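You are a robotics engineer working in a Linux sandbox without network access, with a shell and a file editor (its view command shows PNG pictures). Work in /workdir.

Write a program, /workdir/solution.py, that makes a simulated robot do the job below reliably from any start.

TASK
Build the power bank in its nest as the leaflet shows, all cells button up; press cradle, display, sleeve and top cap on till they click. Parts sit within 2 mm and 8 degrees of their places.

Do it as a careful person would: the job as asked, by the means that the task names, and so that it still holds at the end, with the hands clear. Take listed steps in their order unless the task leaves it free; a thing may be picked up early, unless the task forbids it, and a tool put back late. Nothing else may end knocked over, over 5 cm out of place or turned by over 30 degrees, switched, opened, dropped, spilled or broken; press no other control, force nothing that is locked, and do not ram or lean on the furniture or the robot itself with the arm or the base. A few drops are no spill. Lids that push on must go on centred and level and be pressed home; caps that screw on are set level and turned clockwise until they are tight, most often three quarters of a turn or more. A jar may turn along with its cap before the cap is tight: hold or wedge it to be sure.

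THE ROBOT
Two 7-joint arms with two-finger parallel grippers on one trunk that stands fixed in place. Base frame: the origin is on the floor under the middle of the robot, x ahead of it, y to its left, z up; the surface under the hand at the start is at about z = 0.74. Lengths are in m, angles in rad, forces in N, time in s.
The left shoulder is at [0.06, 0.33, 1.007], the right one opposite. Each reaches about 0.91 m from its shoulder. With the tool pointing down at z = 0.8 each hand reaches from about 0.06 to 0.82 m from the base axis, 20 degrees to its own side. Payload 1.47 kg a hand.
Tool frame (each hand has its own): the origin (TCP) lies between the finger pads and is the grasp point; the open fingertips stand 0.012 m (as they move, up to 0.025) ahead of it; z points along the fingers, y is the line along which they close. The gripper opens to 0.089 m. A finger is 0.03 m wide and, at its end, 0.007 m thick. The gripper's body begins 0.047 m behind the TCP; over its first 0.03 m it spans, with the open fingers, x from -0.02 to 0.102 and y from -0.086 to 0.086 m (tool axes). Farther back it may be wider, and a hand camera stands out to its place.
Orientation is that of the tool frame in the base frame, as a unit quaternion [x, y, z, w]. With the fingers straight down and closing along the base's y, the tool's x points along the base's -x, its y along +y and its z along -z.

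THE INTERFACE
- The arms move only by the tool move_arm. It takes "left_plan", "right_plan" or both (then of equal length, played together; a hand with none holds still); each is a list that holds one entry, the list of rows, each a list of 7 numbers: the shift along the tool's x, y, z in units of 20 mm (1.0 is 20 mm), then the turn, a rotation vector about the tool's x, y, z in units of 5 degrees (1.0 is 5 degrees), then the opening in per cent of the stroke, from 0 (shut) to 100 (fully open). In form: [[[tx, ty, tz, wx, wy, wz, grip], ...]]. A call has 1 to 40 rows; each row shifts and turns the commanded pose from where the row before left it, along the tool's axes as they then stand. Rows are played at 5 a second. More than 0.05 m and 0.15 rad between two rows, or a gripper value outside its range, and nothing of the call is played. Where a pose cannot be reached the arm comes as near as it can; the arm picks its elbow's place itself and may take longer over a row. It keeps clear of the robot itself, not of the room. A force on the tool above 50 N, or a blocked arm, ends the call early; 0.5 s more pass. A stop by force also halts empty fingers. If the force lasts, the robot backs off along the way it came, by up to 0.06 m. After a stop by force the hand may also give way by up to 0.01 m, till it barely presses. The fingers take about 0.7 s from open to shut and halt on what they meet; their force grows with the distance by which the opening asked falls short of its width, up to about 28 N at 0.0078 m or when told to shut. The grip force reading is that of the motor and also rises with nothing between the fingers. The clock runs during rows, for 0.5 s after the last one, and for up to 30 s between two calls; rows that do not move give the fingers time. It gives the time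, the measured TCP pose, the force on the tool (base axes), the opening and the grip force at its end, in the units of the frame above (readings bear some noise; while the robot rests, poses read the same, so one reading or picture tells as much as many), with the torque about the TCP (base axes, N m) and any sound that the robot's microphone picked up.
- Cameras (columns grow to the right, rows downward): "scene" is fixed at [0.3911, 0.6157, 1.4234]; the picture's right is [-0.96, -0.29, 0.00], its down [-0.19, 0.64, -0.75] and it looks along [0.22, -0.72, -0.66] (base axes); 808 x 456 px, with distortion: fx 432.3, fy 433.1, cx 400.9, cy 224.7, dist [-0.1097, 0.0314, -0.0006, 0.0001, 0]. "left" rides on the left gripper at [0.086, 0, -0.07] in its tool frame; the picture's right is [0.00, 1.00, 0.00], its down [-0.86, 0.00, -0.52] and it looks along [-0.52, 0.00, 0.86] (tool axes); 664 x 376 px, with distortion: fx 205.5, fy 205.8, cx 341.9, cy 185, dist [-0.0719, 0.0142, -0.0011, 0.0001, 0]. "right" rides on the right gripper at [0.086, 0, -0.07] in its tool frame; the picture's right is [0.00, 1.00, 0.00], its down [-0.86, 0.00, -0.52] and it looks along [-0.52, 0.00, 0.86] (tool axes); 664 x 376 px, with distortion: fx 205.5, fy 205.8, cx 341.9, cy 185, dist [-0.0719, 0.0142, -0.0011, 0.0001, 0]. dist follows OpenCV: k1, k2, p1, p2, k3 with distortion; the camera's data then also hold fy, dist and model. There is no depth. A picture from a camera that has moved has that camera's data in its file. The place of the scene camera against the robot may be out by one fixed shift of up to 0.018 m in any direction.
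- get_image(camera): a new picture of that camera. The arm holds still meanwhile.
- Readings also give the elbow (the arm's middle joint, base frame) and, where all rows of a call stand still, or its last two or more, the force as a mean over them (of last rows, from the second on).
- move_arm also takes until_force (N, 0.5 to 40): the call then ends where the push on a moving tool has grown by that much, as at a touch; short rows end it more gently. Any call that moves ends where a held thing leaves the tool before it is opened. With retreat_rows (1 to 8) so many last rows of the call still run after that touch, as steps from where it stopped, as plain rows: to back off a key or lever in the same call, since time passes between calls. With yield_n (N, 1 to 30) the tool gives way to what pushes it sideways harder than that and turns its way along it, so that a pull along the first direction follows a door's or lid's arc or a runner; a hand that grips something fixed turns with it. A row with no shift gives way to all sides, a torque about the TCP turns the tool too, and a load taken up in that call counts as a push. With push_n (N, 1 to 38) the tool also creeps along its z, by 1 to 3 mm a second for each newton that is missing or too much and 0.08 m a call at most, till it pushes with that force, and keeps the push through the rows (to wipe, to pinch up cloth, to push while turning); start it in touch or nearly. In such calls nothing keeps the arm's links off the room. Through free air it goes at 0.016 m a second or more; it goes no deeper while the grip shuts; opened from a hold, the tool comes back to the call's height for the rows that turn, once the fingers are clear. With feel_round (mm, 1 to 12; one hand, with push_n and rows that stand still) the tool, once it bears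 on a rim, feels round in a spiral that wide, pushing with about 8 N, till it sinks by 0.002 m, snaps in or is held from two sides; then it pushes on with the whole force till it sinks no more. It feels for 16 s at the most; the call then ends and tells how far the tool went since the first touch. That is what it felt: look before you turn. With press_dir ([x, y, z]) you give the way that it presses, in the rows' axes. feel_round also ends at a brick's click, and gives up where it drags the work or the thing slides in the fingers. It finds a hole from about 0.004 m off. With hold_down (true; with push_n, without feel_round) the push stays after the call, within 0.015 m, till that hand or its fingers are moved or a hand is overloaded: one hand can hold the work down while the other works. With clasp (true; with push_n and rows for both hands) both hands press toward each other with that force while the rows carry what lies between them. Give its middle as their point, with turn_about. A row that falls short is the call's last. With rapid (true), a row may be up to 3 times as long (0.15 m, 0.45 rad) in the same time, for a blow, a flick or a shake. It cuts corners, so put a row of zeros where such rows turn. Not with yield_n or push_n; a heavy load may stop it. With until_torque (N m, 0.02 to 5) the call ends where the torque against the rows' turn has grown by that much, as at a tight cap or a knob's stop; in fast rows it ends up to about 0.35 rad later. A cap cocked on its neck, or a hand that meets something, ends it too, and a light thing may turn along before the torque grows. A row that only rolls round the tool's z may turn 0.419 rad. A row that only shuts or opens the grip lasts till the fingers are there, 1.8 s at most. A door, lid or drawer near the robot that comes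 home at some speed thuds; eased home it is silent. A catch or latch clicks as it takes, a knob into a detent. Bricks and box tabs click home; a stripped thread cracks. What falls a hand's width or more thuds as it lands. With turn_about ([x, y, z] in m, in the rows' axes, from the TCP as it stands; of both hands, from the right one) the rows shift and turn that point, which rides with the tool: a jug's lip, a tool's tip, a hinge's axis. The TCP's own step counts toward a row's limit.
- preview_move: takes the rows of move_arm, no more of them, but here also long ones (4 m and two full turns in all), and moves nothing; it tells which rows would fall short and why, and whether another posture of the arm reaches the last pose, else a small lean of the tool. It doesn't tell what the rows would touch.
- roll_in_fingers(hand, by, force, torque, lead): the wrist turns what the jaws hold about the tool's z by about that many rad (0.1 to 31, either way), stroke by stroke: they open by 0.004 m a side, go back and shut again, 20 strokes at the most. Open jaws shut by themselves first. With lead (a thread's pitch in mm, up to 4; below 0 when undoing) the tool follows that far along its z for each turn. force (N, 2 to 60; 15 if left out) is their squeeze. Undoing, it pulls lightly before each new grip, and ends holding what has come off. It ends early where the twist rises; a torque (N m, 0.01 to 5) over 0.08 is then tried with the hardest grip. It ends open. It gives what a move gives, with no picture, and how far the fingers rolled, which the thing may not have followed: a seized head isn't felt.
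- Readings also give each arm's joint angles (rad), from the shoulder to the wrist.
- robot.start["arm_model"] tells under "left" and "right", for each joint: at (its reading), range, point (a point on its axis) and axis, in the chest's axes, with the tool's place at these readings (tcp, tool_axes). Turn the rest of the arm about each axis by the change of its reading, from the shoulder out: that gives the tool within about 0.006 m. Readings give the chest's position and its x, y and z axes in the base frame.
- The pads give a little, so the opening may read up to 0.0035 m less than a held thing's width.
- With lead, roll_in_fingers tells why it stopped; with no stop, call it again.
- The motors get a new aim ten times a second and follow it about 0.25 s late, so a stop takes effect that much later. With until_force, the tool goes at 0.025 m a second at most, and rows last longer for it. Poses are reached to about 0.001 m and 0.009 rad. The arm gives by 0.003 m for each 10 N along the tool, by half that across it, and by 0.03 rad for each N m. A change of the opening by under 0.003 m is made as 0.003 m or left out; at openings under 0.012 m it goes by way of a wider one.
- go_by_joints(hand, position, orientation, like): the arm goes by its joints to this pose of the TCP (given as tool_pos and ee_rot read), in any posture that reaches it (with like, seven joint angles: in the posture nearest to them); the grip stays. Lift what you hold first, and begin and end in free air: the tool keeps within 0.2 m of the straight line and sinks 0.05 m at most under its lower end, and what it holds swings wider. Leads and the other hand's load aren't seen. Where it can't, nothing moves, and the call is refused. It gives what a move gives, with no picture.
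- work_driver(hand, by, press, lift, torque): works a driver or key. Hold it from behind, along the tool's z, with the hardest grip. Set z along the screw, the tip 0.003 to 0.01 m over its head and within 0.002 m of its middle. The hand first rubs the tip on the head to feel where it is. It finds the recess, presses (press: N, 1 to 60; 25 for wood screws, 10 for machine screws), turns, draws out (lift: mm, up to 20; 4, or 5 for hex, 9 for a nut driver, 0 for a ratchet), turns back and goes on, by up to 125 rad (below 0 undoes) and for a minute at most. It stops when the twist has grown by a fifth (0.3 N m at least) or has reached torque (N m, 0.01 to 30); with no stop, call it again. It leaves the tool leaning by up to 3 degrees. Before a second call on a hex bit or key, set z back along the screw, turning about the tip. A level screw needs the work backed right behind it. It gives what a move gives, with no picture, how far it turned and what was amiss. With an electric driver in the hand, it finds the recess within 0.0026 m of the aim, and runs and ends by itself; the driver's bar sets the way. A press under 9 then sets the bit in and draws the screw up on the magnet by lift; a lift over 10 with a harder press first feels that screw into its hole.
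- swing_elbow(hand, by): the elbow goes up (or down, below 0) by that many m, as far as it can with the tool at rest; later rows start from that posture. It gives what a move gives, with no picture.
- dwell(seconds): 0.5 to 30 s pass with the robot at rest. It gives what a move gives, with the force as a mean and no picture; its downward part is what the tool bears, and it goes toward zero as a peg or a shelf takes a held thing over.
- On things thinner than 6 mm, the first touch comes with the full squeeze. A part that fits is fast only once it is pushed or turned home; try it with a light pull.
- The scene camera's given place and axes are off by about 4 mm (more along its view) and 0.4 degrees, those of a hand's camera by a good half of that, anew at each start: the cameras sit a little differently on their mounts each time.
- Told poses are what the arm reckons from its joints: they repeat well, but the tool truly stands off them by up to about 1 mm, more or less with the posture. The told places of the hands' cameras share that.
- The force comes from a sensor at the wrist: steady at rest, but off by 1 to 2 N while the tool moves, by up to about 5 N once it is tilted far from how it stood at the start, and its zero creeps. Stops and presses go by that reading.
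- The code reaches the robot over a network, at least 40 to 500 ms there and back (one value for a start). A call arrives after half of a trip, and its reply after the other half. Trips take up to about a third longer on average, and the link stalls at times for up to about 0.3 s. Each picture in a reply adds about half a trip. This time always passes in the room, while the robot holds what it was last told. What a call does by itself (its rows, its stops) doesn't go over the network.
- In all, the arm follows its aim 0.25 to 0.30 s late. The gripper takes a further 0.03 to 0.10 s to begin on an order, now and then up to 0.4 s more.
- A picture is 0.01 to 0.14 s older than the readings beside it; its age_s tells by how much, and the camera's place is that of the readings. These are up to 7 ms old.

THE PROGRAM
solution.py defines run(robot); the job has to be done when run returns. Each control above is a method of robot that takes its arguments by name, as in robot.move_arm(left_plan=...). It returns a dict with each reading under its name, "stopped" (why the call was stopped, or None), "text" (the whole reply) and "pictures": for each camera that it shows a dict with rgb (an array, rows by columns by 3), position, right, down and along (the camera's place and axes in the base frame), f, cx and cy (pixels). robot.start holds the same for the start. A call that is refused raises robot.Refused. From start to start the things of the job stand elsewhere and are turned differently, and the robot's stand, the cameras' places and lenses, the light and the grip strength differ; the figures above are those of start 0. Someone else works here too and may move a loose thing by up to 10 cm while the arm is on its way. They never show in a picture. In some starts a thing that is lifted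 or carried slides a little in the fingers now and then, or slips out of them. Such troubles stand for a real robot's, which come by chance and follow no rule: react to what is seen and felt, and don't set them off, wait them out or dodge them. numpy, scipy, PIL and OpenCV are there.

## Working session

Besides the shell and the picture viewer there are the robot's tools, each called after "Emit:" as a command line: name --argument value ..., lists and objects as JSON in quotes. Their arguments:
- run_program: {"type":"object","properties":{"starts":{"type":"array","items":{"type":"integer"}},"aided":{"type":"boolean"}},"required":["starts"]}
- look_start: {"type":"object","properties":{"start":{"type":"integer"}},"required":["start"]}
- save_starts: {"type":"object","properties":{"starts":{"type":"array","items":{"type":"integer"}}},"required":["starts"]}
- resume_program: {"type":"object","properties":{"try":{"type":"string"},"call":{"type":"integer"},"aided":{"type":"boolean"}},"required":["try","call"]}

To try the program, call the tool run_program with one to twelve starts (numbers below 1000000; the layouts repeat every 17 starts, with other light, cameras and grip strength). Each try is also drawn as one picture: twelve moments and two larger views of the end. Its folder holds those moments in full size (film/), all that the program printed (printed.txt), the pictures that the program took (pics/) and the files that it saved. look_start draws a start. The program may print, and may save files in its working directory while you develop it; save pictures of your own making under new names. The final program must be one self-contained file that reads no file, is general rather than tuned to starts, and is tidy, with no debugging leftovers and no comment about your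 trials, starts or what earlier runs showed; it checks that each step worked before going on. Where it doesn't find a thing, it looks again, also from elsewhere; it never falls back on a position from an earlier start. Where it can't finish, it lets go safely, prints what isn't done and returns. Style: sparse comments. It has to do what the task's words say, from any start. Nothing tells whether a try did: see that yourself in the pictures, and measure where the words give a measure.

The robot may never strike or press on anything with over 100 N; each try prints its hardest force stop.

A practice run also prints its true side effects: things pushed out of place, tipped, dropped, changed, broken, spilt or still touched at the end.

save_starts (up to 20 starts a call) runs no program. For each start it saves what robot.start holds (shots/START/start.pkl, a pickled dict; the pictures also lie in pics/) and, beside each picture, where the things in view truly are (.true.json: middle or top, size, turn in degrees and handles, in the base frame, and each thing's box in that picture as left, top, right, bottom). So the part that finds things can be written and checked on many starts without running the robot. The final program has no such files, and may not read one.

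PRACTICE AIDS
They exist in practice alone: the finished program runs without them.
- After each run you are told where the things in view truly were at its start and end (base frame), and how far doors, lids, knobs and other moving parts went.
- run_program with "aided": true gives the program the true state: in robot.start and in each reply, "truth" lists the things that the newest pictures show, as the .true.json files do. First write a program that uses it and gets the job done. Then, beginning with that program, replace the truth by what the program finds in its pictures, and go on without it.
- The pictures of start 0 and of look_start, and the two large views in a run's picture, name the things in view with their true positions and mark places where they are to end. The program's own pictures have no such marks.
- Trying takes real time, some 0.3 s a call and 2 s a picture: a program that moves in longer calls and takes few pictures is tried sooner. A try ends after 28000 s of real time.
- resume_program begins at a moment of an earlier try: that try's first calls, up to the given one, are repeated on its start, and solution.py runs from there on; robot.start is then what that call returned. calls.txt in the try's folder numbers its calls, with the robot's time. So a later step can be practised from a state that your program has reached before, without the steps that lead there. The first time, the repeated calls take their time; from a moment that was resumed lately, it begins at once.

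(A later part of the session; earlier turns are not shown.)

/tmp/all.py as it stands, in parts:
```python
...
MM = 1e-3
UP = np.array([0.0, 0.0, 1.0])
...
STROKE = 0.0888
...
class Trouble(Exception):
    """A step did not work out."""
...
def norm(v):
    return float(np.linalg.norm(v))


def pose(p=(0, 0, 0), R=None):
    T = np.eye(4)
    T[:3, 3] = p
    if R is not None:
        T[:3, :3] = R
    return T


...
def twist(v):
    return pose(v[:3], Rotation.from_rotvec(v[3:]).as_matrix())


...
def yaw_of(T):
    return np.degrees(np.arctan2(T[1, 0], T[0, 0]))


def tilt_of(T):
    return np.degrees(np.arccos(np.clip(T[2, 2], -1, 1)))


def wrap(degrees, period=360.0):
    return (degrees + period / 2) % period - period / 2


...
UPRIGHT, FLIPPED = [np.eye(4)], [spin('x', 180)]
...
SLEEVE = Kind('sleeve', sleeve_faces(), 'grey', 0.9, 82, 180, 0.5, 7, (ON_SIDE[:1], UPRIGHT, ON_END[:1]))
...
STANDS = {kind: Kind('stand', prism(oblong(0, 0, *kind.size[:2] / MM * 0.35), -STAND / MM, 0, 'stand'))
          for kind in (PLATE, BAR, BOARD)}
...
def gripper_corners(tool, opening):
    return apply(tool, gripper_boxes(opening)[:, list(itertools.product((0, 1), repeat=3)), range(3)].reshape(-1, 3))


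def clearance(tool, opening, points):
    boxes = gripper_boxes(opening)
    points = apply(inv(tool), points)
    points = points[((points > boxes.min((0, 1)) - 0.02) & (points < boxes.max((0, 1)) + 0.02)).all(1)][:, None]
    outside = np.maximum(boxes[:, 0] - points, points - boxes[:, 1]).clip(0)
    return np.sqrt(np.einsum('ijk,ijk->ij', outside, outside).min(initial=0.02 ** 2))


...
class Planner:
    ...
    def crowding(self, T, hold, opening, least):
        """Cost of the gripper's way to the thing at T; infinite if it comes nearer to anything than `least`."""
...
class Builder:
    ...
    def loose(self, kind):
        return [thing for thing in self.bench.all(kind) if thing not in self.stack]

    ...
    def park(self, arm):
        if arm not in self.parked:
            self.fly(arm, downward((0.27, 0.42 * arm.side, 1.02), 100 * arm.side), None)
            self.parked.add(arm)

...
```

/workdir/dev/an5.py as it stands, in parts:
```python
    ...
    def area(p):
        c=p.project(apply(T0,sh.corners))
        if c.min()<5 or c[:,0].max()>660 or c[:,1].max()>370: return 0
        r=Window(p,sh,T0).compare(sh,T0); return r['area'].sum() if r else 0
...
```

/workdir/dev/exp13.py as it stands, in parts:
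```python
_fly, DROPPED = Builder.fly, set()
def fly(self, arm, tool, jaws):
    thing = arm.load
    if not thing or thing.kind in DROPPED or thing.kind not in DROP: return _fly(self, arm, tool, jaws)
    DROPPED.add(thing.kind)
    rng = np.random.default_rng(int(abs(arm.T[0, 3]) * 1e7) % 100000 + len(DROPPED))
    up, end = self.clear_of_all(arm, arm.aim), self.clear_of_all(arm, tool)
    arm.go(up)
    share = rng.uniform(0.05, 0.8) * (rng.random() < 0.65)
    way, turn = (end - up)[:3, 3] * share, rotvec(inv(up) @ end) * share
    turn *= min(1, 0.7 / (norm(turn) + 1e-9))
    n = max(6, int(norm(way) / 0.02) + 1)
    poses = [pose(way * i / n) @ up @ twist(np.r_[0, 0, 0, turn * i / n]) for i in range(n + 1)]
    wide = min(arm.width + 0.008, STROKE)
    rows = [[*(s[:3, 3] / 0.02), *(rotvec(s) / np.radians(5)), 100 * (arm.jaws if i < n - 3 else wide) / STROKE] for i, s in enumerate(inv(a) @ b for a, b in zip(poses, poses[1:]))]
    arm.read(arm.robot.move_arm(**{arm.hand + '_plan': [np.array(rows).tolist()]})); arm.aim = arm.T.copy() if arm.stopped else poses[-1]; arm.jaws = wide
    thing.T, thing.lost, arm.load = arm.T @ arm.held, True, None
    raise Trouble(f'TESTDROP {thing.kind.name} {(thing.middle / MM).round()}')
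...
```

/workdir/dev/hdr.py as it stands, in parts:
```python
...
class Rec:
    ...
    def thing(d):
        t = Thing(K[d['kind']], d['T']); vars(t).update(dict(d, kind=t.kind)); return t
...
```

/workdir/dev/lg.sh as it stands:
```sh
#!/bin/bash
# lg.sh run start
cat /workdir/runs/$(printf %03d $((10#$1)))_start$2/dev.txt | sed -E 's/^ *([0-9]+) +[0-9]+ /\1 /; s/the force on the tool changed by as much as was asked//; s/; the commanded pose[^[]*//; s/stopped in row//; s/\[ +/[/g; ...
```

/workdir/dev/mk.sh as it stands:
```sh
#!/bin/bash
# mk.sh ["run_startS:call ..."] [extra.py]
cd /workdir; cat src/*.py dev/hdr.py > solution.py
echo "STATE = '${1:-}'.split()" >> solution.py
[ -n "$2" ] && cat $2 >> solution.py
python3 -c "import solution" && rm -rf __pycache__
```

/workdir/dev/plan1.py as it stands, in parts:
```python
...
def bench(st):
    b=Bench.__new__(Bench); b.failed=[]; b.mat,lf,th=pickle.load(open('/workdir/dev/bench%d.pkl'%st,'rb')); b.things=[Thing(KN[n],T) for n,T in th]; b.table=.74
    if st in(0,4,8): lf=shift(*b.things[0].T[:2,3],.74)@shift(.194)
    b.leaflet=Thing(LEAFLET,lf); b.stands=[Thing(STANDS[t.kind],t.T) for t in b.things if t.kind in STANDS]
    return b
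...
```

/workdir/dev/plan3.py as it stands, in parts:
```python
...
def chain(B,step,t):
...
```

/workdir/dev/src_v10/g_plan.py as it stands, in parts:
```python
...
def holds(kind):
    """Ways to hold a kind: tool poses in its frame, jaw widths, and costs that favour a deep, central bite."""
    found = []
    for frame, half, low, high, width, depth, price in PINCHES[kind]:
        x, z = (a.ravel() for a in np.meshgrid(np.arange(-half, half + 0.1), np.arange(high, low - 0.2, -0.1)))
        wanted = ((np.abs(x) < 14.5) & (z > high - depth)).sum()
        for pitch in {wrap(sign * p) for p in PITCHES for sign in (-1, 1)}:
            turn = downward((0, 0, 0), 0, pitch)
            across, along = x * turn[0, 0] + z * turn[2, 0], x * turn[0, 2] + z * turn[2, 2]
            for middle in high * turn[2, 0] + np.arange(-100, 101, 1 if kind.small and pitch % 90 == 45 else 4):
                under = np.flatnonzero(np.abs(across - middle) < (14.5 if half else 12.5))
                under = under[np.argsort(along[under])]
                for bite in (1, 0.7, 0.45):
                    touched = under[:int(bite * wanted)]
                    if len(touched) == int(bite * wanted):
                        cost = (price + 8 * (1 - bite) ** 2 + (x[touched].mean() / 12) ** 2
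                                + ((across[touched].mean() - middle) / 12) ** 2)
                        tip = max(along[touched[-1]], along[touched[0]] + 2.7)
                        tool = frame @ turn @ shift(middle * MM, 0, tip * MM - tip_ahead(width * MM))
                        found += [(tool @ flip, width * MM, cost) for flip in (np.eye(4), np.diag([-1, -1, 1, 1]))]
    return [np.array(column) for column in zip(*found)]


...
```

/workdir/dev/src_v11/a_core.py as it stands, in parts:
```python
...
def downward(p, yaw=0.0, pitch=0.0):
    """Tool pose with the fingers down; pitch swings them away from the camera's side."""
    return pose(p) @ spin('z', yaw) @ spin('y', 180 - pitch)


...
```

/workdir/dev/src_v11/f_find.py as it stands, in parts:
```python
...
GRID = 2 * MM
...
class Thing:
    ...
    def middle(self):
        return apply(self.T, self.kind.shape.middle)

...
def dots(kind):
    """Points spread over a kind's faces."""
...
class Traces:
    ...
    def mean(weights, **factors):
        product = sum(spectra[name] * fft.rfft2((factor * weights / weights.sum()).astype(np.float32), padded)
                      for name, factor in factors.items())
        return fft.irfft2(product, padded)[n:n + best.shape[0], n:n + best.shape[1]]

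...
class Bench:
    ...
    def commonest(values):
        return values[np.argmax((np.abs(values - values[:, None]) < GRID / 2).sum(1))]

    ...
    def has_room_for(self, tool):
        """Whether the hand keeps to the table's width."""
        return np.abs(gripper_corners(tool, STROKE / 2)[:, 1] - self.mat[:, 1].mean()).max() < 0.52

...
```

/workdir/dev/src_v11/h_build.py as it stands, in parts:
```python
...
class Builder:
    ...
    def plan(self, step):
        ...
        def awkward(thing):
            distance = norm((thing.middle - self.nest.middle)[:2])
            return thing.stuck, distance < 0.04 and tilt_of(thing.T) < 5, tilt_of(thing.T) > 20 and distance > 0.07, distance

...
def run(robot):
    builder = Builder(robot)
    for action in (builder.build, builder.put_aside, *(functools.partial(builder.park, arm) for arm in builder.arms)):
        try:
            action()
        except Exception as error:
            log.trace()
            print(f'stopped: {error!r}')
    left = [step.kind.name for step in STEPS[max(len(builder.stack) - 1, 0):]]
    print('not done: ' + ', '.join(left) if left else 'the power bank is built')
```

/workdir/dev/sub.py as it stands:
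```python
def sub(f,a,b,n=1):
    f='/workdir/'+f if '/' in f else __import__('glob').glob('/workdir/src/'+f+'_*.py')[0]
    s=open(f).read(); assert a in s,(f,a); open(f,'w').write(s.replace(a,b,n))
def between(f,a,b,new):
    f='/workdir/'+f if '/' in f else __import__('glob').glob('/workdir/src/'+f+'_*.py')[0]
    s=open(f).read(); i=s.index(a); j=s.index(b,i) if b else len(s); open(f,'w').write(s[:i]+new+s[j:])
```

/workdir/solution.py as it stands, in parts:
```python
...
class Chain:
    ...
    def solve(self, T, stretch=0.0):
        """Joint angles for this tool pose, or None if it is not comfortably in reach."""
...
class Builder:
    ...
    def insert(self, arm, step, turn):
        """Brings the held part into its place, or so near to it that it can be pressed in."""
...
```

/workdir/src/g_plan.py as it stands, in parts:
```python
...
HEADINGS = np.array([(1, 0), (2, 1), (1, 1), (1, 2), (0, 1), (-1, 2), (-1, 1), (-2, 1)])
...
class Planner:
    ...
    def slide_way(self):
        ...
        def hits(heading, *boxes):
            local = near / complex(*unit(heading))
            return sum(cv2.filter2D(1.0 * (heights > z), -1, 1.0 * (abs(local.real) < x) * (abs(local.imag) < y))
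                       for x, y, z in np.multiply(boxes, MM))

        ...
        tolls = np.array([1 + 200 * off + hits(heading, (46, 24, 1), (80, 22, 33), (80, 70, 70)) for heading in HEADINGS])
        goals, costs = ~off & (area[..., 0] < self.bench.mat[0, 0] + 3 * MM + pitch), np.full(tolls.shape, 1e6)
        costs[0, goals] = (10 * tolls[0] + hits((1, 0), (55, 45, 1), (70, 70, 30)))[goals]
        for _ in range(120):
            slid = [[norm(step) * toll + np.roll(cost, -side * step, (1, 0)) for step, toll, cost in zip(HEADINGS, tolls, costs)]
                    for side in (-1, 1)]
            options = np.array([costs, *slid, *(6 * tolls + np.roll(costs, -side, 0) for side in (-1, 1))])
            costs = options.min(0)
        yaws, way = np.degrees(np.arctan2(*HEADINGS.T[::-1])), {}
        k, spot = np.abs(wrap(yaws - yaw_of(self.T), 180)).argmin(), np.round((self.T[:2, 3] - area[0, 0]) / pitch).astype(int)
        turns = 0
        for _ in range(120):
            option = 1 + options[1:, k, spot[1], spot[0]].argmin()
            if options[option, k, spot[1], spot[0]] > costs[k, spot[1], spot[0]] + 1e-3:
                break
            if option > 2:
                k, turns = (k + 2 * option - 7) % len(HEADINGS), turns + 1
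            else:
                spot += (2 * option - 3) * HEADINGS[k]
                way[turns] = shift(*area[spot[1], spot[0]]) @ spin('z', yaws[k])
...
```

```bash
cd /workdir; for s in 117 119 123; do echo == $s; W=125 dev/lg.sh 53 $s | awk '$1>=50 && $1<=150' | grep -v "in hand\|track" | head -32; done; echo == 117 bar;  W=125 dev/lg.sh 53 117 | awk '$1>=760 && $1<=860' | grep -v "in hand\|track"; echo == 122; W=125 dev/lg.sh 53 122 | awk '$1>=54 && $1<=310' | grep -v "in hand\|track"
```

```text
== 117
54 gripped 38.3 [-0.22 -0.46 0.64] [0.1 0.1 0.1]
57 TROUBLE TESTDROP contact plate [554. 137. 836.]
91 HUNT contact plate True 0.69 [527.53 163.27 753.77] 6 [527.62 162.99 753.49] 5.7
91 == STEP 0 contact plate cpu 57
91 grasp left direct 7.1 [0. 8. 14.] 6 79
96 sight contact plate 0.74 [-0.05 -0.09 0.55 0.57 -0.38 -0.02] [527.78 162.93 754.03] 6.3 2
98 last look 0.7 [-0.39 0.1 0.02 -0.02 0.09 -0.12]
100 gripped 70.5 [1.92 1.15 -3.96] [0.8 -0.2 5.9]
101 TROUBLE the contact plate was missed
136 HUNT contact plate True 0.68 [529.25 169.29 747.97] 0 [529.2 169.18 747.96] 0.0
136 == STEP 0 contact plate cpu 85
136 SLIDE TO [520. 152.] 63
136 NUDGE left [529.2 169.18] -90 [0. 0. 0. 0. 0. -40.]
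140 on it [-0.2 -0.36 -0.42 -0.11 0. -0.02] [-0.1 0.2 -0.1]
141 slid [-0.22 0.5 -0.22 0.07 -0.15 0.24] [0.4 -0.1 1.3] 
146 then 0.75 [0.24 0.06 0.12 -0.39 1.98 -6.38]
146 NUDGE left [529.26 168.87] -97 [0. 0. 0. 0. 0. -40.]
150 on it [-0.04 0.14 -2.62 -0.11 0.01 -0.2] [-0.6 0.4 0.5]
== 119
52 gripped 38.4 [0.19 -0.21 0.16] [-0.2 -0.1 -0.1]
55 TROUBLE TESTDROP contact plate [592. 46. 835.]
89 HUNT contact plate True 0.51 [595.87 63.6 772.45] 75 [595.26 60.15 764.93] 90.0
89 == STEP 0 contact plate cpu 53
89 grasp right STAGE 12.9 [-0. -22.7 1.] 0 79
89 grasp left STAGE 0.4 [-0. 0. 22.23] 0 38
94 sight contact plate 0.69 [1.94 0.01 2.63 -0. -0.1 0.] [597.86 58.16 764.91] 90.0 1
96 last look 0.47 [-1.49 -0.01 -0.88 0.04 -0.32 -0.]
96 BOTH 0.56 [-0.16 1.92 -1.18 -2.58 0.88 6.82]
96 AGAIN 0.43 [-0.04 0.13 0.13 -0.06 -0.11 0.08]
100 gripped 70.4 [-0.11 -1.71 -1.83] [-0.1 1.9 2.3]
101 TROUBLE the contact plate was missed
134 HUNT contact plate True 0.71 [573.39 64.94 753.2] 6 [573.35 64.87 753.4] 6.5
134 == STEP 0 contact plate cpu 77
134 grasp left STAGE 6.0 [-0. -0. 13.9] 7 79
139 sight contact plate 0.69 [0.23 0.07 0.81 0.42 0.24 0.18] [573.49 64.64 754.21] 6.1 2
141 last look 0.7 [-0.3 0.5 -0.04 -0.12 -0.08 0.25]
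143 gripped 79.2 [0.54 0.62 -0.56] [0. -1.4 2.]
148 set down [0.58 0.1 -0.69] [-0.4 0.1 0.]
149 == STEP 0 contact plate cpu 83
149 grasp left direct 1.8 [-0. 0. 22.23] 0 38
== 123
51 last look 0.73 [0.16 -0.88 0.16 0.06 -0.19 0.16]
53 gripped 38.4 [-0.03 -0.05 0.22] [-0.3 -0.3 0.2]
56 >>> heard: thud
56 TROUBLE TESTDROP contact plate [594. -74. 836.]
90 HUNT contact plate True 0.67 [575.58 -32.8 752.11] 15 [575.4 -33.37 751.79] 13.9
90 == STEP 0 contact plate cpu 48
90 grasp right direct 5.6 [0. 4. 13.9] 14 79
95 sight contact plate 0.71 [-0.63 0.61 1.53 0.22 -0.2 0.07] [575.65 -32.75 753.42] 14.1 2
97 last look 0.69 [-0.18 -0.33 0.03 0.25 -0.02 0.03]
99 gripped 68.0 [2.35 -0.69 -6.03] [-3.8 -2.1 9.4]
100 TROUBLE the contact plate was missed
135 HUNT contact plate True 0.69 [576.92 -34.18 752.39] 15 [576.98 -34.22 751.95] 14.1
135 == STEP 0 contact plate cpu 72
135 grasp right direct 6.6 [0. 4. 13.9] 14 79
140 sight contact plate 0.73 [-0.39 0.25 0.47 0.18 -0.54 0.26] [577.12 -33.82 752.47] 14.3 2
142 last look 0.67 [-0.14 0.17 -0.01 0.23 0.26 0.05]
144 gripped 79.0 [-0.25 0.12 -0.65] [-0.9 0.5 1.7]
150 lower [0.04 -0.31 2.49] [-0.4 -0.3 0.]
== 117 bar
760 >>> heard: thud
760 TROUBLE TESTDROP contact bar [569. 171. 873.]
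794 HUNT contact bar True 0.79 [555.15 220.67 749.97] 0 [555.36 220.05 750.01] 0.0
794 == STEP 11 contact bar cpu 199
794 grasp left direct 1.8 [-0. 0. 28.64] 0 2
796 sight contact bar 0.72 [0.13 -0.34 0. -0. 0. -0.18] [555.02 219.91 750.02] 0.0 1
798 last look 0.42 [-0.69 -1.61 -0.01 -0.01 -0.04 0.84]
798 BOTH 0.71 [-0.02 -0.13 -1.12 6.22 -1.71 -0.08]
798 AGAIN 0.42 [-0.16 -0.54 -0.03 -0.04 -0.04 0.07]
804 gripped 0.0 [-0.12 0.19 -0.63] [-0.4 -0.2 -0.4]
805 TROUBLE the contact bar was missed
840 HUNT contact bar True 0.81 [645.58 176.88 750.03] 0 [645.51 176.63 750.01] 0.0
840 == STEP 11 contact bar cpu 207
840 grasp left direct 1.5 [-0. 0. 28.64] 0 2
843 sight contact bar 0.81 [-0.57 0.1 0.01 0. 0. -0.24] [645.36 176.07 750.03] 0.0 1
845 last look 0.78 [0.61 -0.64 -0. 0.01 0.22 0.25]
847 gripped 2.0 [-0. -0.44 -0.15] [-0.1 -0.2 0.3]
853 lower [0.08 0.07 6.33] [-0.2 -0.4 0.]
854 FEEL [-1.32 1.77 -1.07] [-0.1 -0.6 0.8] : it sank and bears again, or is held from
857 inspect contact bar 0.61 [-0.04 -0.28 0.53 -0.24 -0.02 -0.39] 0.47
857 == STEP 12 contact bar cpu 209
857 grasp left direct 1.6 [-0. 0. 28.64] 0 2
860 sight contact bar 0.82 [1.02 -2.33 0.04 -0. -0. -0.17] [486.2 320.46 758.05] 0.0 1
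== 122
54 TROUBLE TESTDROP contact plate [531. 47. 834.]
88 HUNT contact plate False 0.03 [199.27 41.24 759.03] 39 [200.85 19.81 741.49] 0.0
128 HUNT contact plate True 0.6 [515.15 69.2 753.08] 17 [515.26 68.43 753.37] 16.3
128 == STEP 0 contact plate cpu 69
128 SLIDE TO [516. 92.] 90
128 NUDGE left [515.26 68.43] 92 [24.57 0. 0. 0. 0. 0.]
132 on it [0.28 0.34 -8.57 -0. 0. -0.17] [0.1 0.1 0.3]
133 slid [0.07 0.78 -8.67 -0.23 -0. -0.17] [-0.2 -1.9 4.] 
138 then 0.52 [24.61 1.57 0.57 2.9 -2.02 -1.34]
138 TROUBLE the contact plate is not where it was slid to
172 HUNT contact plate False 0.22 [631.32 580.6 765.2] 41 [640.97 575.11 767.92] 45.1
212 HUNT contact plate True 0.62 [514.33 92.57 753.48] 17 [514.48 92.28 753.67] 17.6
212 == STEP 0 contact plate cpu 117
212 grasp left direct 9.7 [0. 18.43 13.4] 8 79
217 sight contact plate 0.71 [-0.52 0.45 -0.43 0.47 0.26 -0.14] [513.94 91.75 753.39] 18.1 2
219 last look 0.69 [-0.5 -0.41 0.36 -0.32 -0.2 0.21]
221 gripped 79.2 [-0.22 -0.37 0.35] [0.3 0.4 0.3]
229 lower [-0.16 -0.07 5.17] [0.5 -0.3 0.4]
230 FEEL [-2.06 -0.97 3.87] [-1.6 -0.2 4.4] 
238 lower [0.06 0.09 4.98] [0.1 -0.4 -0.2]
239 FEEL [3.06 8.69 4.48] [-3.3 -0.3 4.1] 
247 lower [-0.32 -0.08 5.04] [0. -0.3 -0.3]
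248 FEEL [0.28 -1.78 4.34] [-1. -1. 3.4] 
250 TROUBLE the contact plate slipped out of the fingers
282 HUNT contact plate True 0.72 [560.63 -27.26 759.71] 11 [560.84 -27.51 760.19] 10.6
282 == STEP 0 contact plate cpu 157
282 grasp right direct 4.3 [8. 0. 22.23] 11 38
286 sight contact plate 0.69 [0.09 0.13 0.04 -0.49 0.37 -0.03] [561. -27.58 760.26] 10.1 2
288 last look 0.71 [0.17 0.37 0.03 -0.08 -0.14 -0.16]
290 gripped 38.3 [0.07 -0.19 -0.1] [0.1 -0.3 -0.1]
296 lower [0.25 0.17 3.07] [0. -0.5 -0.4]
297 FEEL [-1.25 -1.63 2.37] [3.4 4. 1.6] 
300 inspect contact plate 0.72 [0.46 -0.22 0.13 0.55 0.49 0.3] 0.76
300 == STEP 1 cradle cpu 161
300 grasp right direct 1.9 [-0. 0. 39.72] 0 42
303 sight cradle 0.59 [0.13 -0.77 0.07 0. 0. -0.3] [679.83 -82.62 759.81] 0.0 1
305 last look 0.7 [0.14 0.09 -0.12 -0.09 -0.32 0.29]
307 gripped 42.5 [0.08 0.08 0.26] [0.3 -0.3 0.]
310 >>> heard: thud
310 TROUBLE TESTDROP cradle [630. -84. 845.]
```

```bash
cd /workdir; cat dev/clean.py; python3 dev/clean.py; wc solution.py; awk 'length>125 {print FILENAME": "FNR": "length": "$0}' solution.py; awk '{ if (length>120) n++ } END {print n}' solution.py; grep -n "def downward" -A6 src/a_core.py; cat > /tmp/e.py <<'E'
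import sys; sys.path.insert(0,'/workdir/dev')
from st import *
for a in arms:
    for x,y,z,yaw in ((.27,.42,1.02,100),(.26,.22,1.02,100),(.3,.2,1.02,100),(.26,.22,1.02,140),(.26,.22,1.02,180),(.3,.22,1.0,180)):
        T=downward((x,y*a.side,z),yaw*a.side); j=a.chain.solve(T,.015); print(a.hand,x,y,z,yaw,None if j is None else j.round(2),T[:3,0].round(2))
E
python3 /tmp/e.py
```

```text
import ast, glob, re
src = ''.join(open(f).read() for f in sorted(glob.glob('/workdir/src/*.py')))
lines = src.split('\n'); drop = set()
def is_log(n):
    if isinstance(n, ast.For): return all(map(is_log, n.body))
    if not (isinstance(n, ast.Expr) and isinstance(n.value, ast.Call)): return False
    f = n.value.func
    return isinstance(f, ast.Name) and f.id == 'log' or isinstance(f, ast.Attribute) and isinstance(f.value, ast.Name) and f.value.id == 'log'
for n in ast.walk(ast.parse(src)):
    if is_log(n): drop |= set(range(n.lineno - 1, n.end_lineno))
out = '\n'.join(l for i, l in enumerate(lines) if i not in drop)
assert not re.search(r'(?<![\w.])log\b', out); ast.parse(out)
open('/workdir/solution.py', 'w').write(out)
print(len(out.split('\n')), 'lines; longest', max(map(len, out.split('\n'))))
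2245 lines; longest 129
  2244  15141 119885 solution.py
solution.py: 1048: 127:         self.mat = np.array([[self.commonest(rim[side * (rim[:, i] - middle[i]) > 0, i]) for i in (0, 1)] for side in (-1, 1)])
solution.py: 1304: 126:             turn, z = downward((0, 0, 0), 0, pitch), high - level if kind in STANDS and low < 0 and abs(pitch) > 90 else level
solution.py: 1548: 129:             slid = [[norm(step) * toll + np.roll(cost, -side * step, (1, 0)) for step, toll, cost in zip(HEADINGS, tolls, costs)]
solution.py: 1553: 127:         k, spot = np.abs(wrap(yaws - yaw_of(self.T), 180)).argmin(), np.round((self.T[:2, 3] - area[0, 0]) / pitch).astype(int)
solution.py: 1675: 128:             if arm.chain.solve(view) is not None and clearance(view, STROKE, leaflet) > 0.015 and self.bench.has_room_for(view):
solution.py: 2168: 127:         raise Trouble(f'the {step.kind.name} ' + ('cannot be taken hold of' if self.loose(step.kind) else 'is not to be seen'))
19
94:def downward(p, yaw=0.0, pitch=0.0):
95-    """Tool pose with the fingers down; pitch swings them away from the camera's side."""
96-    return pose(p) @ spin('z', yaw) @ spin('y', 180 - pitch)
97-
98-
99-def tip_ahead(opening):
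100-    """How far the fingertips stand ahead of the TCP."""
left 0.27 0.42 1.02 100 [-0.4  -0.9   0.    2.59 -0.    1.45 -1.8 ] [ 0.17 -0.98 -0.  ]
left 0.26 0.22 1.02 100 [ 0.5  -0.9   0.    2.59 -0.    1.45 -0.89] [ 0.17 -0.98 -0.  ]
left 0.3 0.2 1.02 100 [ 0.5  -0.72  0.    2.5  -0.    1.36 -0.9 ] [ 0.17 -0.98 -0.  ]
left 0.26 0.22 1.02 140 [ 0.5  -0.9   0.    2.59 -0.    1.45 -0.2 ] [ 0.77 -0.64 -0.  ]
left 0.26 0.22 1.02 180 [ 0.5  -0.9   0.    2.59 -0.    1.45  0.5 ] [ 1. -0. -0.]
left 0.3 0.22 1.0 180 [ 0.43 -0.76  0.    2.58 -0.    1.32  0.43] [ 1. -0. -0.]
right 0.27 0.42 1.02 100 [-0.41 -0.9   0.    2.59 -0.    1.45 -1.8 ] [ 0.17  0.98 -0.  ]
right 0.26 0.22 1.02 100 [ 0.5  -0.9   0.    2.59 -0.    1.45 -0.89] [ 0.17  0.98 -0.  ]
right 0.3 0.2 1.02 100 [ 0.5  -0.72  0.    2.5  -0.    1.36 -0.9 ] [ 0.17  0.98 -0.  ]
right 0.26 0.22 1.02 140 [ 0.5  -0.9   0.    2.59 -0.    1.45 -0.19] [ 0.77  0.64 -0.  ]
right 0.26 0.22 1.02 180 [ 0.5  -0.9   0.    2.59 -0.    1.45  0.5 ] [ 1.  0. -0.]
right 0.3 0.22 1.0 180 [ 0.43 -0.76  0.    2.58 -0.    1.32  0.43] [ 1.  0. -0.]
```

```bash
cd /workdir; awk 'length>120 {print FNR": "$0}' solution.py
```

```text
317:     def __init__(self, name, faces, tone='', share=1, level=0, period=180, good=1, contrast=1, rests=(UPRIGHT,), count=1):
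910:             return [t for t in things if not any(o.kind is t.kind and norm(o.middle - t.middle) < 5 * MM for o in others)]
926:                 colour = tone[kind.tone] + tone['grey'] * (kind.tone in ('pale', 'dark')) + tone['dim'] * (kind is SLEEVE)
964:             perch = known[np.linalg.norm(known[:, :2] - seed[:2], axis=1) < size.max() / 2, 2].max(initial=floor + 2 * MM)
1028:         edges = np.minimum(*(mean(np.exp(-(out / GRID) ** 2) * (s * x > s * y), cos=s * facing.real, sin=s * facing.imag)
1048:         self.mat = np.array([[self.commonest(rim[side * (rim[:, i] - middle[i]) > 0, i]) for i in (0, 1)] for side in (-1, 1)])
1157:             near = np.linalg.norm(np.cross(middles - foot - 0.012 * UP, axes), axis=2) < 0.007 + 0.007 * axes[:, 2] ** 50
1304:             turn, z = downward((0, 0, 0), 0, pitch), high - level if kind in STANDS and low < 0 and abs(pitch) > 90 else level
1395:         if floor < 0.4 * MM or not self.bench.has_room_for(away) or clearance(hold, opening, dots(self.kind)) < 1.2 * MM:
1431:         return min((self.crowding(self.T, hold, opening, 1.5 * MM) + 0.7 * i, opening) for i, opening in enumerate(openings))
1478:                 rise = 0.03 + self.ceiling - min(gripper_corners(T @ g.hold, g.opening)[:, 2].min() for g in (first, second))
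1544:         tolls = np.array([1 + 200 * off + hits(heading, (46, 24, 1), (80, 22, 33), (80, 70, 70)) for heading in HEADINGS])
1548:             slid = [[norm(step) * toll + np.roll(cost, -side * step, (1, 0)) for step, toll, cost in zip(HEADINGS, tolls, costs)]
1553:         k, spot = np.abs(wrap(yaws - yaw_of(self.T), 180)).argmin(), np.round((self.T[:2, 3] - area[0, 0]) / pitch).astype(int)
1675:             if arm.chain.solve(view) is not None and clearance(view, STROKE, leaflet) > 0.015 and self.bench.has_room_for(view):
1810:             starts += [pose(thing.middle) @ twist(nudge) @ pose(-thing.middle) @ thing.T for nudge in (*nudges, *-nudges)]
1928:             if both.score > 0.4 * (thing.score + max(match.score, 0.7 * thing.score)) and again.score > 0.45 * thing.score:
2162:             return thing.stuck, distance < 0.04 and tilt_of(thing.T) < 5, tilt_of(thing.T) > 20 and distance > 0.07, distance
2168:         raise Trouble(f'the {step.kind.name} ' + ('cannot be taken hold of' if self.loose(step.kind) else 'is not to be seen'))
```

```bash
cd /workdir; sed -n '317,322p;905,912p;924,928p;962,966p;1026,1031p;1046,1049p;1155,1159p' solution.py
```

```text
    def __init__(self, name, faces, tone='', share=1, level=0, period=180, good=1, contrast=1, rests=(UPRIGHT,), count=1):
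        self.name, self.shape, self.tone, self.share, self.level = name, Shape(faces), tone, share, level * MM
        self.period, self.good, self.contrast, self.rests, self.count = period, good, contrast, rests, count
        self.size = self.shape.high - self.shape.low
        self.small = self.size.max() < 0.03

class Traces:
    """Where the views have a kind's colour and differ from the first pictures: from -1 for no to 1 for yes."""

    def __init__(self, bench, kind, views):
        def without(things, others):
            return [t for t in things if not any(o.kind is t.kind and norm(o.middle - t.middle) < 5 * MM for o in others)]

        self.bench, self.kind, self.maps = bench, kind, {}
                unknown = grow(view.draw(gone) > 0, 3) | (earlier is view.picture)
                change = np.where(view.draw(come), 0.45, np.where(unknown, bared, ramp(change, 0.3, 0.7)))
                colour = tone[kind.tone] + tone['grey'] * (kind.tone in ('pale', 'dark')) + tone['dim'] * (kind is SLEEVE)
                self.maps[view] = (inside * (2 * change * np.minimum(colour, 1) - 1)).astype(np.float32)
        face = np.array([(1, a, b) for a in (-0.75, -0.25, 0.25, 0.75) for b in (-0.75, -0.25, 0.25, 0.75)])
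        for seed in self.seeds() if self.maps else ():
            floor, broods = self.bench.ground(seed[:2], margin=-0.03), []
            perch = known[np.linalg.norm(known[:, :2] - seed[:2], axis=1) < size.max() / 2, 2].max(initial=floor + 2 * MM)
            for rest in (UPRIGHT, ON_SIDE, ON_END)[:3 if self.kind.period else 2]:
                turns = Rotation.from_rotvec(np.outer(random.uniform(0, 7, 1200), UP)).as_matrix() @ rest[0][:3, :3]
        out = np.maximum(x, y)
        inside, outside = mean(out < -GRID / 2, tone=1), mean((out > GRID) & (out < 4 * GRID), tone=1)
        edges = np.minimum(*(mean(np.exp(-(out / GRID) ** 2) * (s * x > s * y), cos=s * facing.real, sin=s * facing.imag)
                             for s in (-1, 1)))
        score = np.minimum(inside / kind.share, 1) ** 2 * (edges + 0.5 * (inside - outside))
        turn[score > best] = yaw
        rim = AREA[0, 0] + max(outlines, key=cv2.contourArea)[:, 0] * GRID
        middle = (rim.min(0) + rim.max(0)) / 2
        self.mat = np.array([[self.commonest(rim[side * (rim[:, i] - middle[i]) > 0, i]) for i in (0, 1)] for side in (-1, 1)])
        self.leaflet = self.find_leaflet(slice_through(views, self.table))
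            foot = np.r_[AREA[spot], ground[spot]]
            middles = foot + shifts[:, None] + np.outer(0.0325 * axes[:, 2] + 0.009 * np.hypot(*axes[:, :2].T), UP)
            near = np.linalg.norm(np.cross(middles - foot - 0.012 * UP, axes), axis=2) < 0.007 + 0.007 * axes[:, 2] ** 50
            middles, chosen = middles[near], turns[np.nonzero(near)[1]]
            seen = [view.at(middles[:, None] + probes @ chosen[:, :3, :3].transpose(0, 2, 1)) for view in views]
```

```bash
cd /workdir; cp -r src /tmp/src_before; python3 - <<'E'
import sys; sys.path.insert(0,'/workdir/dev')
from sub import *
sub('c','''period=180, good=1, contrast=1, rests=(UPRIGHT,), count=1):''','''period=180, good=1, contrast=1, rests=(UPRIGHT,),
                 count=1):''')
sub('f','''            return [t for t in things if not any(o.kind is t.kind and norm(o.middle - t.middle) < 5 * MM for o in others)]''',
'''            return [t for t in things
                    if not any(o.kind is t.kind and norm(o.middle - t.middle) < 5 * MM for o in others)]''')
sub('f','''                colour = tone[kind.tone] + tone['grey'] * (kind.tone in ('pale', 'dark')) + tone['dim'] * (kind is SLEEVE)''',
'''                colour = (tone[kind.tone] + tone['grey'] * (kind.tone in ('pale', 'dark'))
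                          + tone['dim'] * (kind is SLEEVE))''')
sub('f','''            perch = known[np.linalg.norm(known[:, :2] - seed[:2], axis=1) < size.max() / 2, 2].max(initial=floor + 2 * MM)''',
'''            under = np.linalg.norm(known[:, :2] - seed[:2], axis=1) < size.max() / 2
            perch = known[under, 2].max(initial=floor + 2 * MM)''')
sub('f','''        edges = np.minimum(*(mean(np.exp(-(out / GRID) ** 2) * (s * x > s * y), cos=s * facing.real, sin=s * facing.imag)
                             for s in (-1, 1)))''','''        edges = np.minimum(*(mean(np.exp(-(out / GRID) ** 2) * (s * x > s * y),
                                  cos=s * facing.real, sin=s * facing.imag) for s in (-1, 1)))''')
sub('f','''        self.mat = np.array([[self.commonest(rim[side * (rim[:, i] - middle[i]) > 0, i]) for i in (0, 1)] for side in (-1, 1)])''',
'''        self.mat = np.array([[self.commonest(rim[side * (rim[:, i] - middle[i]) > 0, i]) for i in (0, 1)]
                             for side in (-1, 1)])''')
sub('f','''            near = np.linalg.norm(np.cross(middles - foot - 0.012 * UP, axes), axis=2) < 0.007 + 0.007 * axes[:, 2] ** 50''',
'''            aside = np.linalg.norm(np.cross(middles - foot - 0.012 * UP, axes), axis=2)
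            near = aside < 0.007 + 0.007 * axes[:, 2] ** 50''')
sub('g','''            turn, z = downward((0, 0, 0), 0, pitch), high - level if kind in STANDS and low < 0 and abs(pitch) > 90 else level''',
'''            turn = downward((0, 0, 0), 0, pitch)
            z = high - level if kind in STANDS and low < 0 and abs(pitch) > 90 else level''')
sub('g','''        if floor < 0.4 * MM or not self.bench.has_room_for(away) or clearance(hold, opening, dots(self.kind)) < 1.2 * MM:''',
'''        if (floor < 0.4 * MM or not self.bench.has_room_for(away)
                or clearance(hold, opening, dots(self.kind)) < 1.2 * MM):''')
sub('g','''        return min((self.crowding(self.T, hold, opening, 1.5 * MM) + 0.7 * i, opening) for i, opening in enumerate(openings))''',
'''        return min((self.crowding(self.T, hold, opening, 1.5 * MM) + 0.7 * i, opening)
                   for i, opening in enumerate(openings))''')
sub('g','''                rise = 0.03 + self.ceiling - min(gripper_corners(T @ g.hold, g.opening)[:, 2].min() for g in (first, second))''',
'''                lowest = min(gripper_corners(T @ grasp.hold, grasp.opening)[:, 2].min() for grasp in (first, second))
                rise = 0.03 + self.ceiling - lowest''')
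sub('g','''        tolls = np.array([1 + 200 * off + hits(heading, (46, 24, 1), (80, 22, 33), (80, 70, 70)) for heading in HEADINGS])''',
'''        tolls = 1 + 200 * off + np.array([hits(step, (46, 24, 1), (80, 22, 33), (80, 70, 70)) for step in HEADINGS])''')
sub('g','''            slid = [[norm(step) * toll + np.roll(cost, -side * step, (1, 0)) for step, toll, cost in zip(HEADINGS, tolls, costs)]
                    for side in (-1, 1)]''','''            slid = [[norm(step) * toll + np.roll(cost, -side * step, (1, 0))
                     for step, toll, cost in zip(HEADINGS, tolls, costs)] for side in (-1, 1)]''')
sub('g','''        yaws, way = np.degrees(np.arctan2(*HEADINGS.T[::-1])), {}
        k, spot = np.abs(wrap(yaws - yaw_of(self.T), 180)).argmin(), np.round((self.T[:2, 3] - area[0, 0]) / pitch).astype(int)
        turns = 0
''','''        yaws, way, turns = np.degrees(np.arctan2(*HEADINGS.T[::-1])), {}, 0
        k = np.abs(wrap(yaws - yaw_of(self.T), 180)).argmin()
        spot = np.round((self.T[:2, 3] - area[0, 0]) / pitch).astype(int)
''')
sub('h','''            if arm.chain.solve(view) is not None and clearance(view, STROKE, leaflet) > 0.015 and self.bench.has_room_for(view):''',
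'''            roomy = clearance(view, STROKE, leaflet) > 0.015 and self.bench.has_room_for(view)
            if roomy and arm.chain.solve(view) is not None:''')
sub('h','''            starts += [pose(thing.middle) @ twist(nudge) @ pose(-thing.middle) @ thing.T for nudge in (*nudges, *-nudges)]''',
'''            starts += [pose(thing.middle) @ twist(nudge) @ pose(-thing.middle) @ thing.T
                       for nudge in (*nudges, *-nudges)]''')
sub('h','''            if both.score > 0.4 * (thing.score + max(match.score, 0.7 * thing.score)) and again.score > 0.45 * thing.score:''',
'''            enough = 0.4 * (thing.score + max(match.score, 0.7 * thing.score))
            if both.score > enough and again.score > 0.45 * thing.score:''')
sub('h','''            distance = norm((thing.middle - self.nest.middle)[:2])
            return thing.stuck, distance < 0.04 and tilt_of(thing.T) < 5, tilt_of(thing.T) > 20 and distance > 0.07, distance''',
'''            distance, tilt = norm((thing.middle - self.nest.middle)[:2]), tilt_of(thing.T)
            return thing.stuck, distance < 0.04 and tilt < 5, tilt > 20 and distance > 0.07, distance''')
sub('h','''        raise Trouble(f'the {step.kind.name} ' + ('cannot be taken hold of' if self.loose(step.kind) else 'is not to be seen'))''',
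'''        why = 'cannot be taken hold of' if self.loose(step.kind) else 'is not to be seen'
        raise Trouble(f'the {step.kind.name} {why}')''')
sub('h','''    def fly(self, arm, tool, jaws):''','''    def withdraw(self):
        for arm in self.arms:
            self.park(arm)
        for arm in self.arms:
            self.fly(arm, downward((0.28, 0.22 * arm.side, 1.02), 180), STROKE)

    def fly(self, arm, tool, jaws):''')
sub('h','''    for action in (builder.build, builder.put_aside, *(functools.partial(builder.park, arm) for arm in builder.arms)):''',
'''    for action in (builder.build, builder.put_aside, builder.withdraw):''')
E
grep -n "under\b" src/f_find.py | head; grep -n "aside" src/f_find.py; python3 dev/clean.py; cat src/*.py > /tmp/all.py; python3 dev/flake.py /tmp/all.py | grep -v "{'log'}"; cat src/e_arm.py | sed -n 75,198p
```

```text
174:            under = np.linalg.norm(known[:, :2] - seed[:2], axis=1) < size.max() / 2
175:            perch = known[under, 2].max(initial=floor + 2 * MM)
429:        """Moves all things along with the nest if the mat under them has slid."""
369:            aside = np.linalg.norm(np.cross(middles - foot - 0.012 * UP, axes), axis=2)
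370:            near = aside < 0.007 + 0.007 * axes[:, 2] ** 50
2265 lines; longest 120
unused []
unused methods []
unused attrs set()
        self.force = np.array(reply[hand + '_contact_force'])
        self.opening = reply[hand + '_opening']
        self.stopped = reply['stopped'] or ''
        self.clicks += len(re.findall('click|snap', reply['text']))

    def rebase(self, offset):
        self.bias, self.T, self.aim = self.bias + offset, pose(offset) @ self.T, pose(offset) @ self.aim

    def take(self, thing, held):
        self.load, self.held, self.taken, self.width = thing, held, held, self.opening

    def check_hold(self):
        if self.load and ('left the tool' in self.stopped or self.opening < max(0.4 * self.width, self.width - 0.006)):
            thing, self.load = self.load, None
            thing.T, thing.lost = self.T @ self.held, True
            raise Trouble(f'the {thing.kind.name} slipped out of the fingers')

    def play(self, poses, **options):
        """One call of move_arm through these poses; gives those that are left after a stop."""
        poses = [self.aim] + poses
        steps = [inv(a) @ b for a, b in zip(poses, poses[1:])]
        rows = [[*(s[:3, 3] / 0.02).tolist(), *(rotvec(s) / np.radians(5)).tolist(), 100 * self.jaws / STROKE]
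                for s in steps]
        try:
            self.read(self.robot.move_arm(**{self.hand + '_plan': [np.round(rows, 6).tolist()]}, **options))
        except self.robot.Refused as refusal:
            raise Trouble(f'a move was refused: {refusal}') from None
        row = re.search(r'row (\d+)', self.stopped)
        row = min(int(row[1]), len(rows)) if row else len(rows)
        self.aim, way = poses[row].copy(), poses[row][:3, 3] - poses[row - 1][:3, 3]
        if "row's line" in self.stopped:
            self.aim[:3, 3] += way * (way @ (self.T[:3, 3] - self.aim[:3, 3])) / (way @ way + 1e-14)
        lag = offsets(inv(self.aim) @ self.T)
        adrift = max(norm(lag[:3]) / 5, norm(lag[3:]) / 1.7) * (norm(self.force) < 2)
        if adrift > 3 and not options:
            self.stopped = self.stopped or 'a pose is out of reach'
        if 'push_n' in options:
            self.aim, self.sure = pose(-GIVE * self.force) @ self.T, False
        elif adrift > 1 or self.stopped and "row's line" not in self.stopped:
            self.aim, self.sure = self.T.copy(), False
        self.check_hold()
        return poses[row:]

    def move(self, *stations, jaws=None, stride=0.03, **options):
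        """Sets the jaws, then goes straight from station to station; tells whether it got there."""
        poses = []
        if jaws is not None:
            self.jaws, poses = float(np.clip(jaws, 0, STROKE)), [self.aim] * 2
        for start, end in zip((self.aim, *stations), stations):
            way, turn = end[:3, 3] - start[:3, 3], rotvec(inv(start) @ end)
            n = max(1, int(np.ceil(max(norm(way) / stride, norm(turn) / 0.12) - 1e-6)))
            poses += [pose(way * i / n) @ start @ twist(np.r_[0, 0, 0, turn * i / n]) for i in range(1, n + 1)]
        rest = self.play(poses[:40], **options) + poses[40:]
        if 'left the tool' in self.stopped or poses[40:] and not self.stopped:
            return self.move(*rest, stride=stride, **options)
        return not self.stopped

    def go(self, *stations, **options):
        if not self.move(*stations, **options):
            raise Trouble(f'the {self.hand} arm was stopped: {self.stopped}')

    def by_joints(self, T, joints, splits=2):
        """Goes by the joints; a way that the robot refuses is tried in two halves."""
        try:
            self.read(self.robot.go_by_joints(hand=self.hand, position=(T[:3, 3] - self.bias).tolist(),
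                                              orientation=Rotation.from_matrix(T[:3, :3]).as_quat().tolist(),
                                              like=joints.tolist()))
        except self.robot.Refused:
            if not splits:
                return self.go(T)
            halfway = (self.joints + joints) / 2
            between = self.chain.forward(halfway)[0]
            self.by_joints(raised(between, max(0, min(T[2, 3], self.T[2, 3]) - between[2, 3])), halfway, splits - 1)
            return self.by_joints(T, joints, splits - 1)
        self.sure = norm(T[:3, 3] - self.T[:3, 3]) < 3 * MM and not self.stopped
        self.aim = (T if self.sure else self.T).copy()
        self.check_hold()
        if self.stopped and 'left the tool' not in self.stopped:
            raise Trouble(f'the {self.hand} arm was stopped: {self.stopped}')

    def raise_elbow(self):
        with contextlib.suppress(self.robot.Refused):
            self.read(self.robot.swing_elbow(hand=self.hand, by=0.15))
        log('elbow', np.degrees(self.joints), self.stopped)

    def trim(self, height):
        """Corrects the small error with which a height was reached."""
        for _ in range(3):
            if 0.3 * MM < abs(height - self.T[2, 3]) < 2 * MM:
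                self.move(raised(self.aim, 0.7 * (height - self.T[2, 3])))

    def feel(self):
        self.play([self.aim] * 2, push_n=4, feel_round=2.5, press_dir=(-self.aim[2, :3]).tolist())

    def push(self, force, floor):
        """Presses down till a click, this force or this height, leaning against the way in which the arm gives."""
        clicks, idle = self.clicks, self.force.clip(-0.5, 0.5)
        out = unit((self.T[:3, 3] - self.chain.shoulder) * (1, 1, 0))
        lean = Rotation.from_rotvec(-0.004 * np.cross(out, UP)).as_matrix()
        for _ in range(12):
            way = -4 * (UP + 0.3 * out) + 0.25 * (self.force - idle) * (1, 1, 0)
            self.move(pose(self.aim[:3, 3] + way * MM, lean @ self.aim[:3, :3]))
            log('  push', (self.T[:3, 3] - (0, 0, floor)) / MM, round(180 - tilt_of(self.T), 1), self.force, self.clicks - clicks, self.stopped)
            if self.stopped or self.clicks > clicks or self.force[2] > force or self.T[2, 3] < floor:
                break
        self.move(self.T, stride=0.012)

    def ease_out(self):
        """Draws out a thing that sits tight by a light, steady pull; tells whether it came free."""
        start = self.T[2, 3]
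        for waits in range(100):
            self.move(raised(self.aim, GIVE * np.clip(10.5 + self.force[2], -4, 10)), stride=2 * MM)
            log('  ease', round((self.T[2, 3] - start) / MM, 1), self.force, round(self.opening / MM, 1), quiet=waits % 4)
            if waits and self.force[2] > -2.5:
                return True
            if not 0.1 * (waits - 10) < (self.T[2, 3] - start) / MM < 32:
                break
            self.read(self.robot.dwell(seconds=15))
        return False

    def look(self):
        data = self.robot.get_image(camera=self.hand)['pictures'][self.hand]
        axes = Rotation.from_matrix(np.array([data['right'], data['down'], data['along']]).T).as_matrix()
        return Picture(data, pose(self.T[:3, 3], axes @ CAMERA[:3, :3].T), self.mount, self.opening)
```

```bash
cd /workdir; python3 - <<'E'
import sys; sys.path.insert(0,'/workdir/dev')
from sub import *
sub('h','''1.02), 180), STROKE)''','''1.02), 180), None)''')
E
cp -r src dev/src_v12; dev/mk.sh "053_start123:828" dev/max4.py; cat dev/max4.py; sed -n 826,831p runs/053_start123/calls.txt | cut -c1-150; ls runs/053_start123/state8*
```

```text
DEV['max'] = 4
826 1652.9 s go_by_joints
827 1654.5 s move_arm
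828 1654.9 s get_image
829 1684.6 s go_by_joints
830 1686.8 s move_arm
831 1687.2 s get_image
runs/053_start123/state828.pkl
runs/053_start123/state843.pkl
runs/053_start123/state855.pkl
runs/053_start123/state867.pkl
runs/053_start123/state882.pkl
runs/053_start123/state895.pkl
```

Emit:
resume_program --try "053_start123" --call 828 --aided true

```text
start 123: the program ran to its end; ended at 2054 s after 169 calls; force stops 0; side effects: none; picture: runs/054_start123/film.png
truly, at the start (base frame, m): contact plate middle [0.545, 0.045, 0.755], turned -90.0 degrees; lithium cell middle [0.775, -0.095, 0.778], turned 146.0 degrees; lithium cell middle [0.761, -0.001, 0.778], turned -5.0 degrees; lithium cell middle [0.786, -0.193, 0.778], turned -55.0 degrees; lithium cell middle [0.692, -0.359, 0.778], turned 8.0 degrees; lithium cell middle [0.753, -0.134, 0.778], turned 126.0 degrees; lithium cell middle [0.623, -0.222, 0.778], turned 160.0 degrees; lithium cell middle [0.718, -0.127, 0.778], turned 13.0 degrees; lithium cell middle [0.606, -0.321, 0.778], turned -102.0 degrees; cell spacer middle [0.747, 0.129, 0.756], turned -40.0 degrees; contact bar middle [0.535, 0.17, 0.758], turned -90.0 degrees; contact bar middle [0.58, 0.17, 0.758], turned -90.0 degrees; charging board middle [0.65, 0.17, 0.76], turned -90.0 degrees; power button cap middle [0.688, -0.081, 0.751], turned 153.0 degrees; cell cradle middle [0.642, 0.059, 0.76], turned 158.0 degrees; charge display middle [0.646, 0.236, 0.751], turned 112.0 degrees
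truly, at the end (base frame, m): cell spacer middle [0.62, -0.085, 0.825], turned -90.0 degrees; charging board middle [0.62, -0.085, 0.837], turned -90.0 degrees; cell cradle middle [0.62, -0.084, 0.77], turned -90.0 degrees; charge display middle [0.62, -0.091, 0.838], turned 90.0 degrees; metal sleeve middle [0.62, -0.084, 0.797], turned 90.0 degrees; top cap middle [0.62, -0.084, 0.841], turned -90.0 degrees
the button is not where it was seen; looking again
the power bank is built
```

```bash
cd /workdir; W=125 dev/lg.sh 54 123 | grep -v "track\|push" | head -70
```

```text
828 == STEP 15 button cpu 1
828 grasp right STAGE 4.6 [-22.11 0. 2.] 0 9
831 sight button 0.68 [0. 0.23 -0.35 1.27 0. -0.] [683.63 -94.54 750.59] 90.0 1
833 last look 0.62 [-0. 0.34 0.6 -0.05 -0.01 -0.]
837 gripped 9.1 [0.1 -0.06 0.21] [-0.3 -1.2 0.5]
842 in hand button [0.73 0.7 -0.26 -0.29 -0.44 -0.46 -0.45 -0.47] [-0.41 -0.02 -0.03 0. -0.04 0.]
844 set down [0.4 -0.18 0.47] [-0.4 -1.3 1.2]
845 == STEP 15 button cpu 47
845 grasp left STAGE 18.2 [-24.12 0. 17.15] 45 9
852 sight button 0.69 [0. -0.04 -0.11 2.03 -0. 0.] [603.85 89.53 750.59] 90.0 2
854 last look 0.7 [0. -0.25 -0.23 -0.21 -0. -0.]
856 gripped 8.7 [0.56 -0.44 0.41] [-0.7 0.2 -0.3]
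861 in hand button [0.72 0.63 0.62 0.6 0.17 0.15 -0.77 -0.77] [0.01 -0. 0.06 -0. 0.1 0.]
863 set down [-19.73 0.15 -19.63] [-1. -0.1 0.2]
864 == STEP 15 button cpu 54
864 grasp right direct 1.7 [-8. 0. 28.31] 0 9
869 sight button 0.31 [-8.33 5.77 -0.01 -0.06 0.06 0.] [493.93 104.77 751.33] 0.1 1
869 TROUBLE the button is not where it was seen
901 HUNT button True 0.79 [512.63 94.09 751.26] 0 [512.73 94.21 751.34] 0.0
901 == STEP 15 button cpu 68
901 grasp right direct 1.7 [-0. -8. 28.31] 0 9
906 sight button 0.8 [-0.14 0.41 0. 0. 0. 0.] [513.09 94.46 751.34] 0.0 1
908 last look 0.62 [-0.54 0.57 -0. -0.02 0. 0.]
910 gripped 8.7 [-0.36 0.15 0.3] [0.1 -1.1 0.4]
915 in hand button [0.47 0.45 0.45 0.42 0.42 0.39 -0.81 -0.83] [-0.06 -0.01 -0. 0.01 0.01 0.]
917 in hand button [0.49 0.47 0.47 0.45 -0.15 -0.85 -0.83 -0.86] [-0.08 -0.01 -0. -0. 0. -0.]
918 lower [0.36 0.09 -0.59] [0.2 -1.1 0.9]
922 toppled 0.72 0.47 72
922 inspect button 0.72 [-0.08 0.17 -0.33 -0.31 -0.64 -0.] 0.64
922 == STEP 16 sleeve cpu 74
922 grasp right direct 13.0 [-28. 22.86 41.] 0 82
922 grasp left direct 2.8 [8.65 0. 84.97] 10 47
927 sight sleeve 0.71 [-0.68 -1.2 -0.27 0.8 -0.29 -1.73] [539.94 -196.21 767.72] 90.8 2
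929 last look 0.77 [-1.06 0.64 0.39 0.21 0.58 -0.15]
931 gripped 82.1 [0.44 -0.03 -0.65] [-0.2 -1.2 1.]
936 in hand sleeve [0.54 0.51 -0.4 0.49 -0.42 0.46 0.45 0.43] [-0.92 -0. -0. 0.23 -0.09 -0.12]
940 offered 0.64 [1.07 0.83 0.76 -0.43 -0.23 -0.03] [0.1 -0.4 -0.3]
942 offered 0.61 [0.09 0.11 0.17 0.08 0.25 0.05] [-0.1 -0.6 -0.4]
944 gripped 46.7 [0.09 -0.36 0.47] [-0.6 -0.6 0.]
944 taken True [-0.6 -0.6 0.]
946 received 0.59 [0.2 -0.02 -0.96 0.1 -0.11 -0.2]
952 in hand sleeve [0.48 0.43 0.47 0.44 0.43 0.41 0.4 0.37] [0.13 -0.6 0.02 -0.35 -0.94 0.02]
954 in hand sleeve [0.48 0.43 0.48 0.46 0.46 0.43 0.42 0.39] SLID [-0.69 0.53 2.95 0.42 -0.56 0.29]
955 lower [0.04 0.01 25.81] [-0.6 -1. -0.6]
956 FEEL [-1.76 1.01 0.91] [3. -3.1 1.5] 
960 >>> heard: snap
962 == STEP 17 top cap cpu 98
962 grasp right direct 0.5 [-0. 0. 29.05] 0 47
967 sight top cap 0.68 [-0.83 0.72 0.1 -0. -0. -0.1] [437.1 -128.68 746.88] 0.0 1
969 last look 0.57 [0.22 0.09 -0.18 0.08 0.31 -0.02]
971 gripped 46.7 [0.46 -0.17 -0.16] [0. -1.2 0.5]
976 in hand top cap [0.61 0.58 0.59 0.57 0.56 0.54 0.53 0.51] [-0.37 0.02 0.13 0.1 0.46 0.11]
978 lower [0.33 0.6 2.08] [0.3 -0.7 0.9]
981 inspect top cap 0.58 [0.04 0.24 1.51 -0.29 -0.06 -0.06] 0.48
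983 TOUCH [0.07 0.22 1.46] [0.2 -1.4 1.]
989 >>> heard: snap
997 END cpu 99
```

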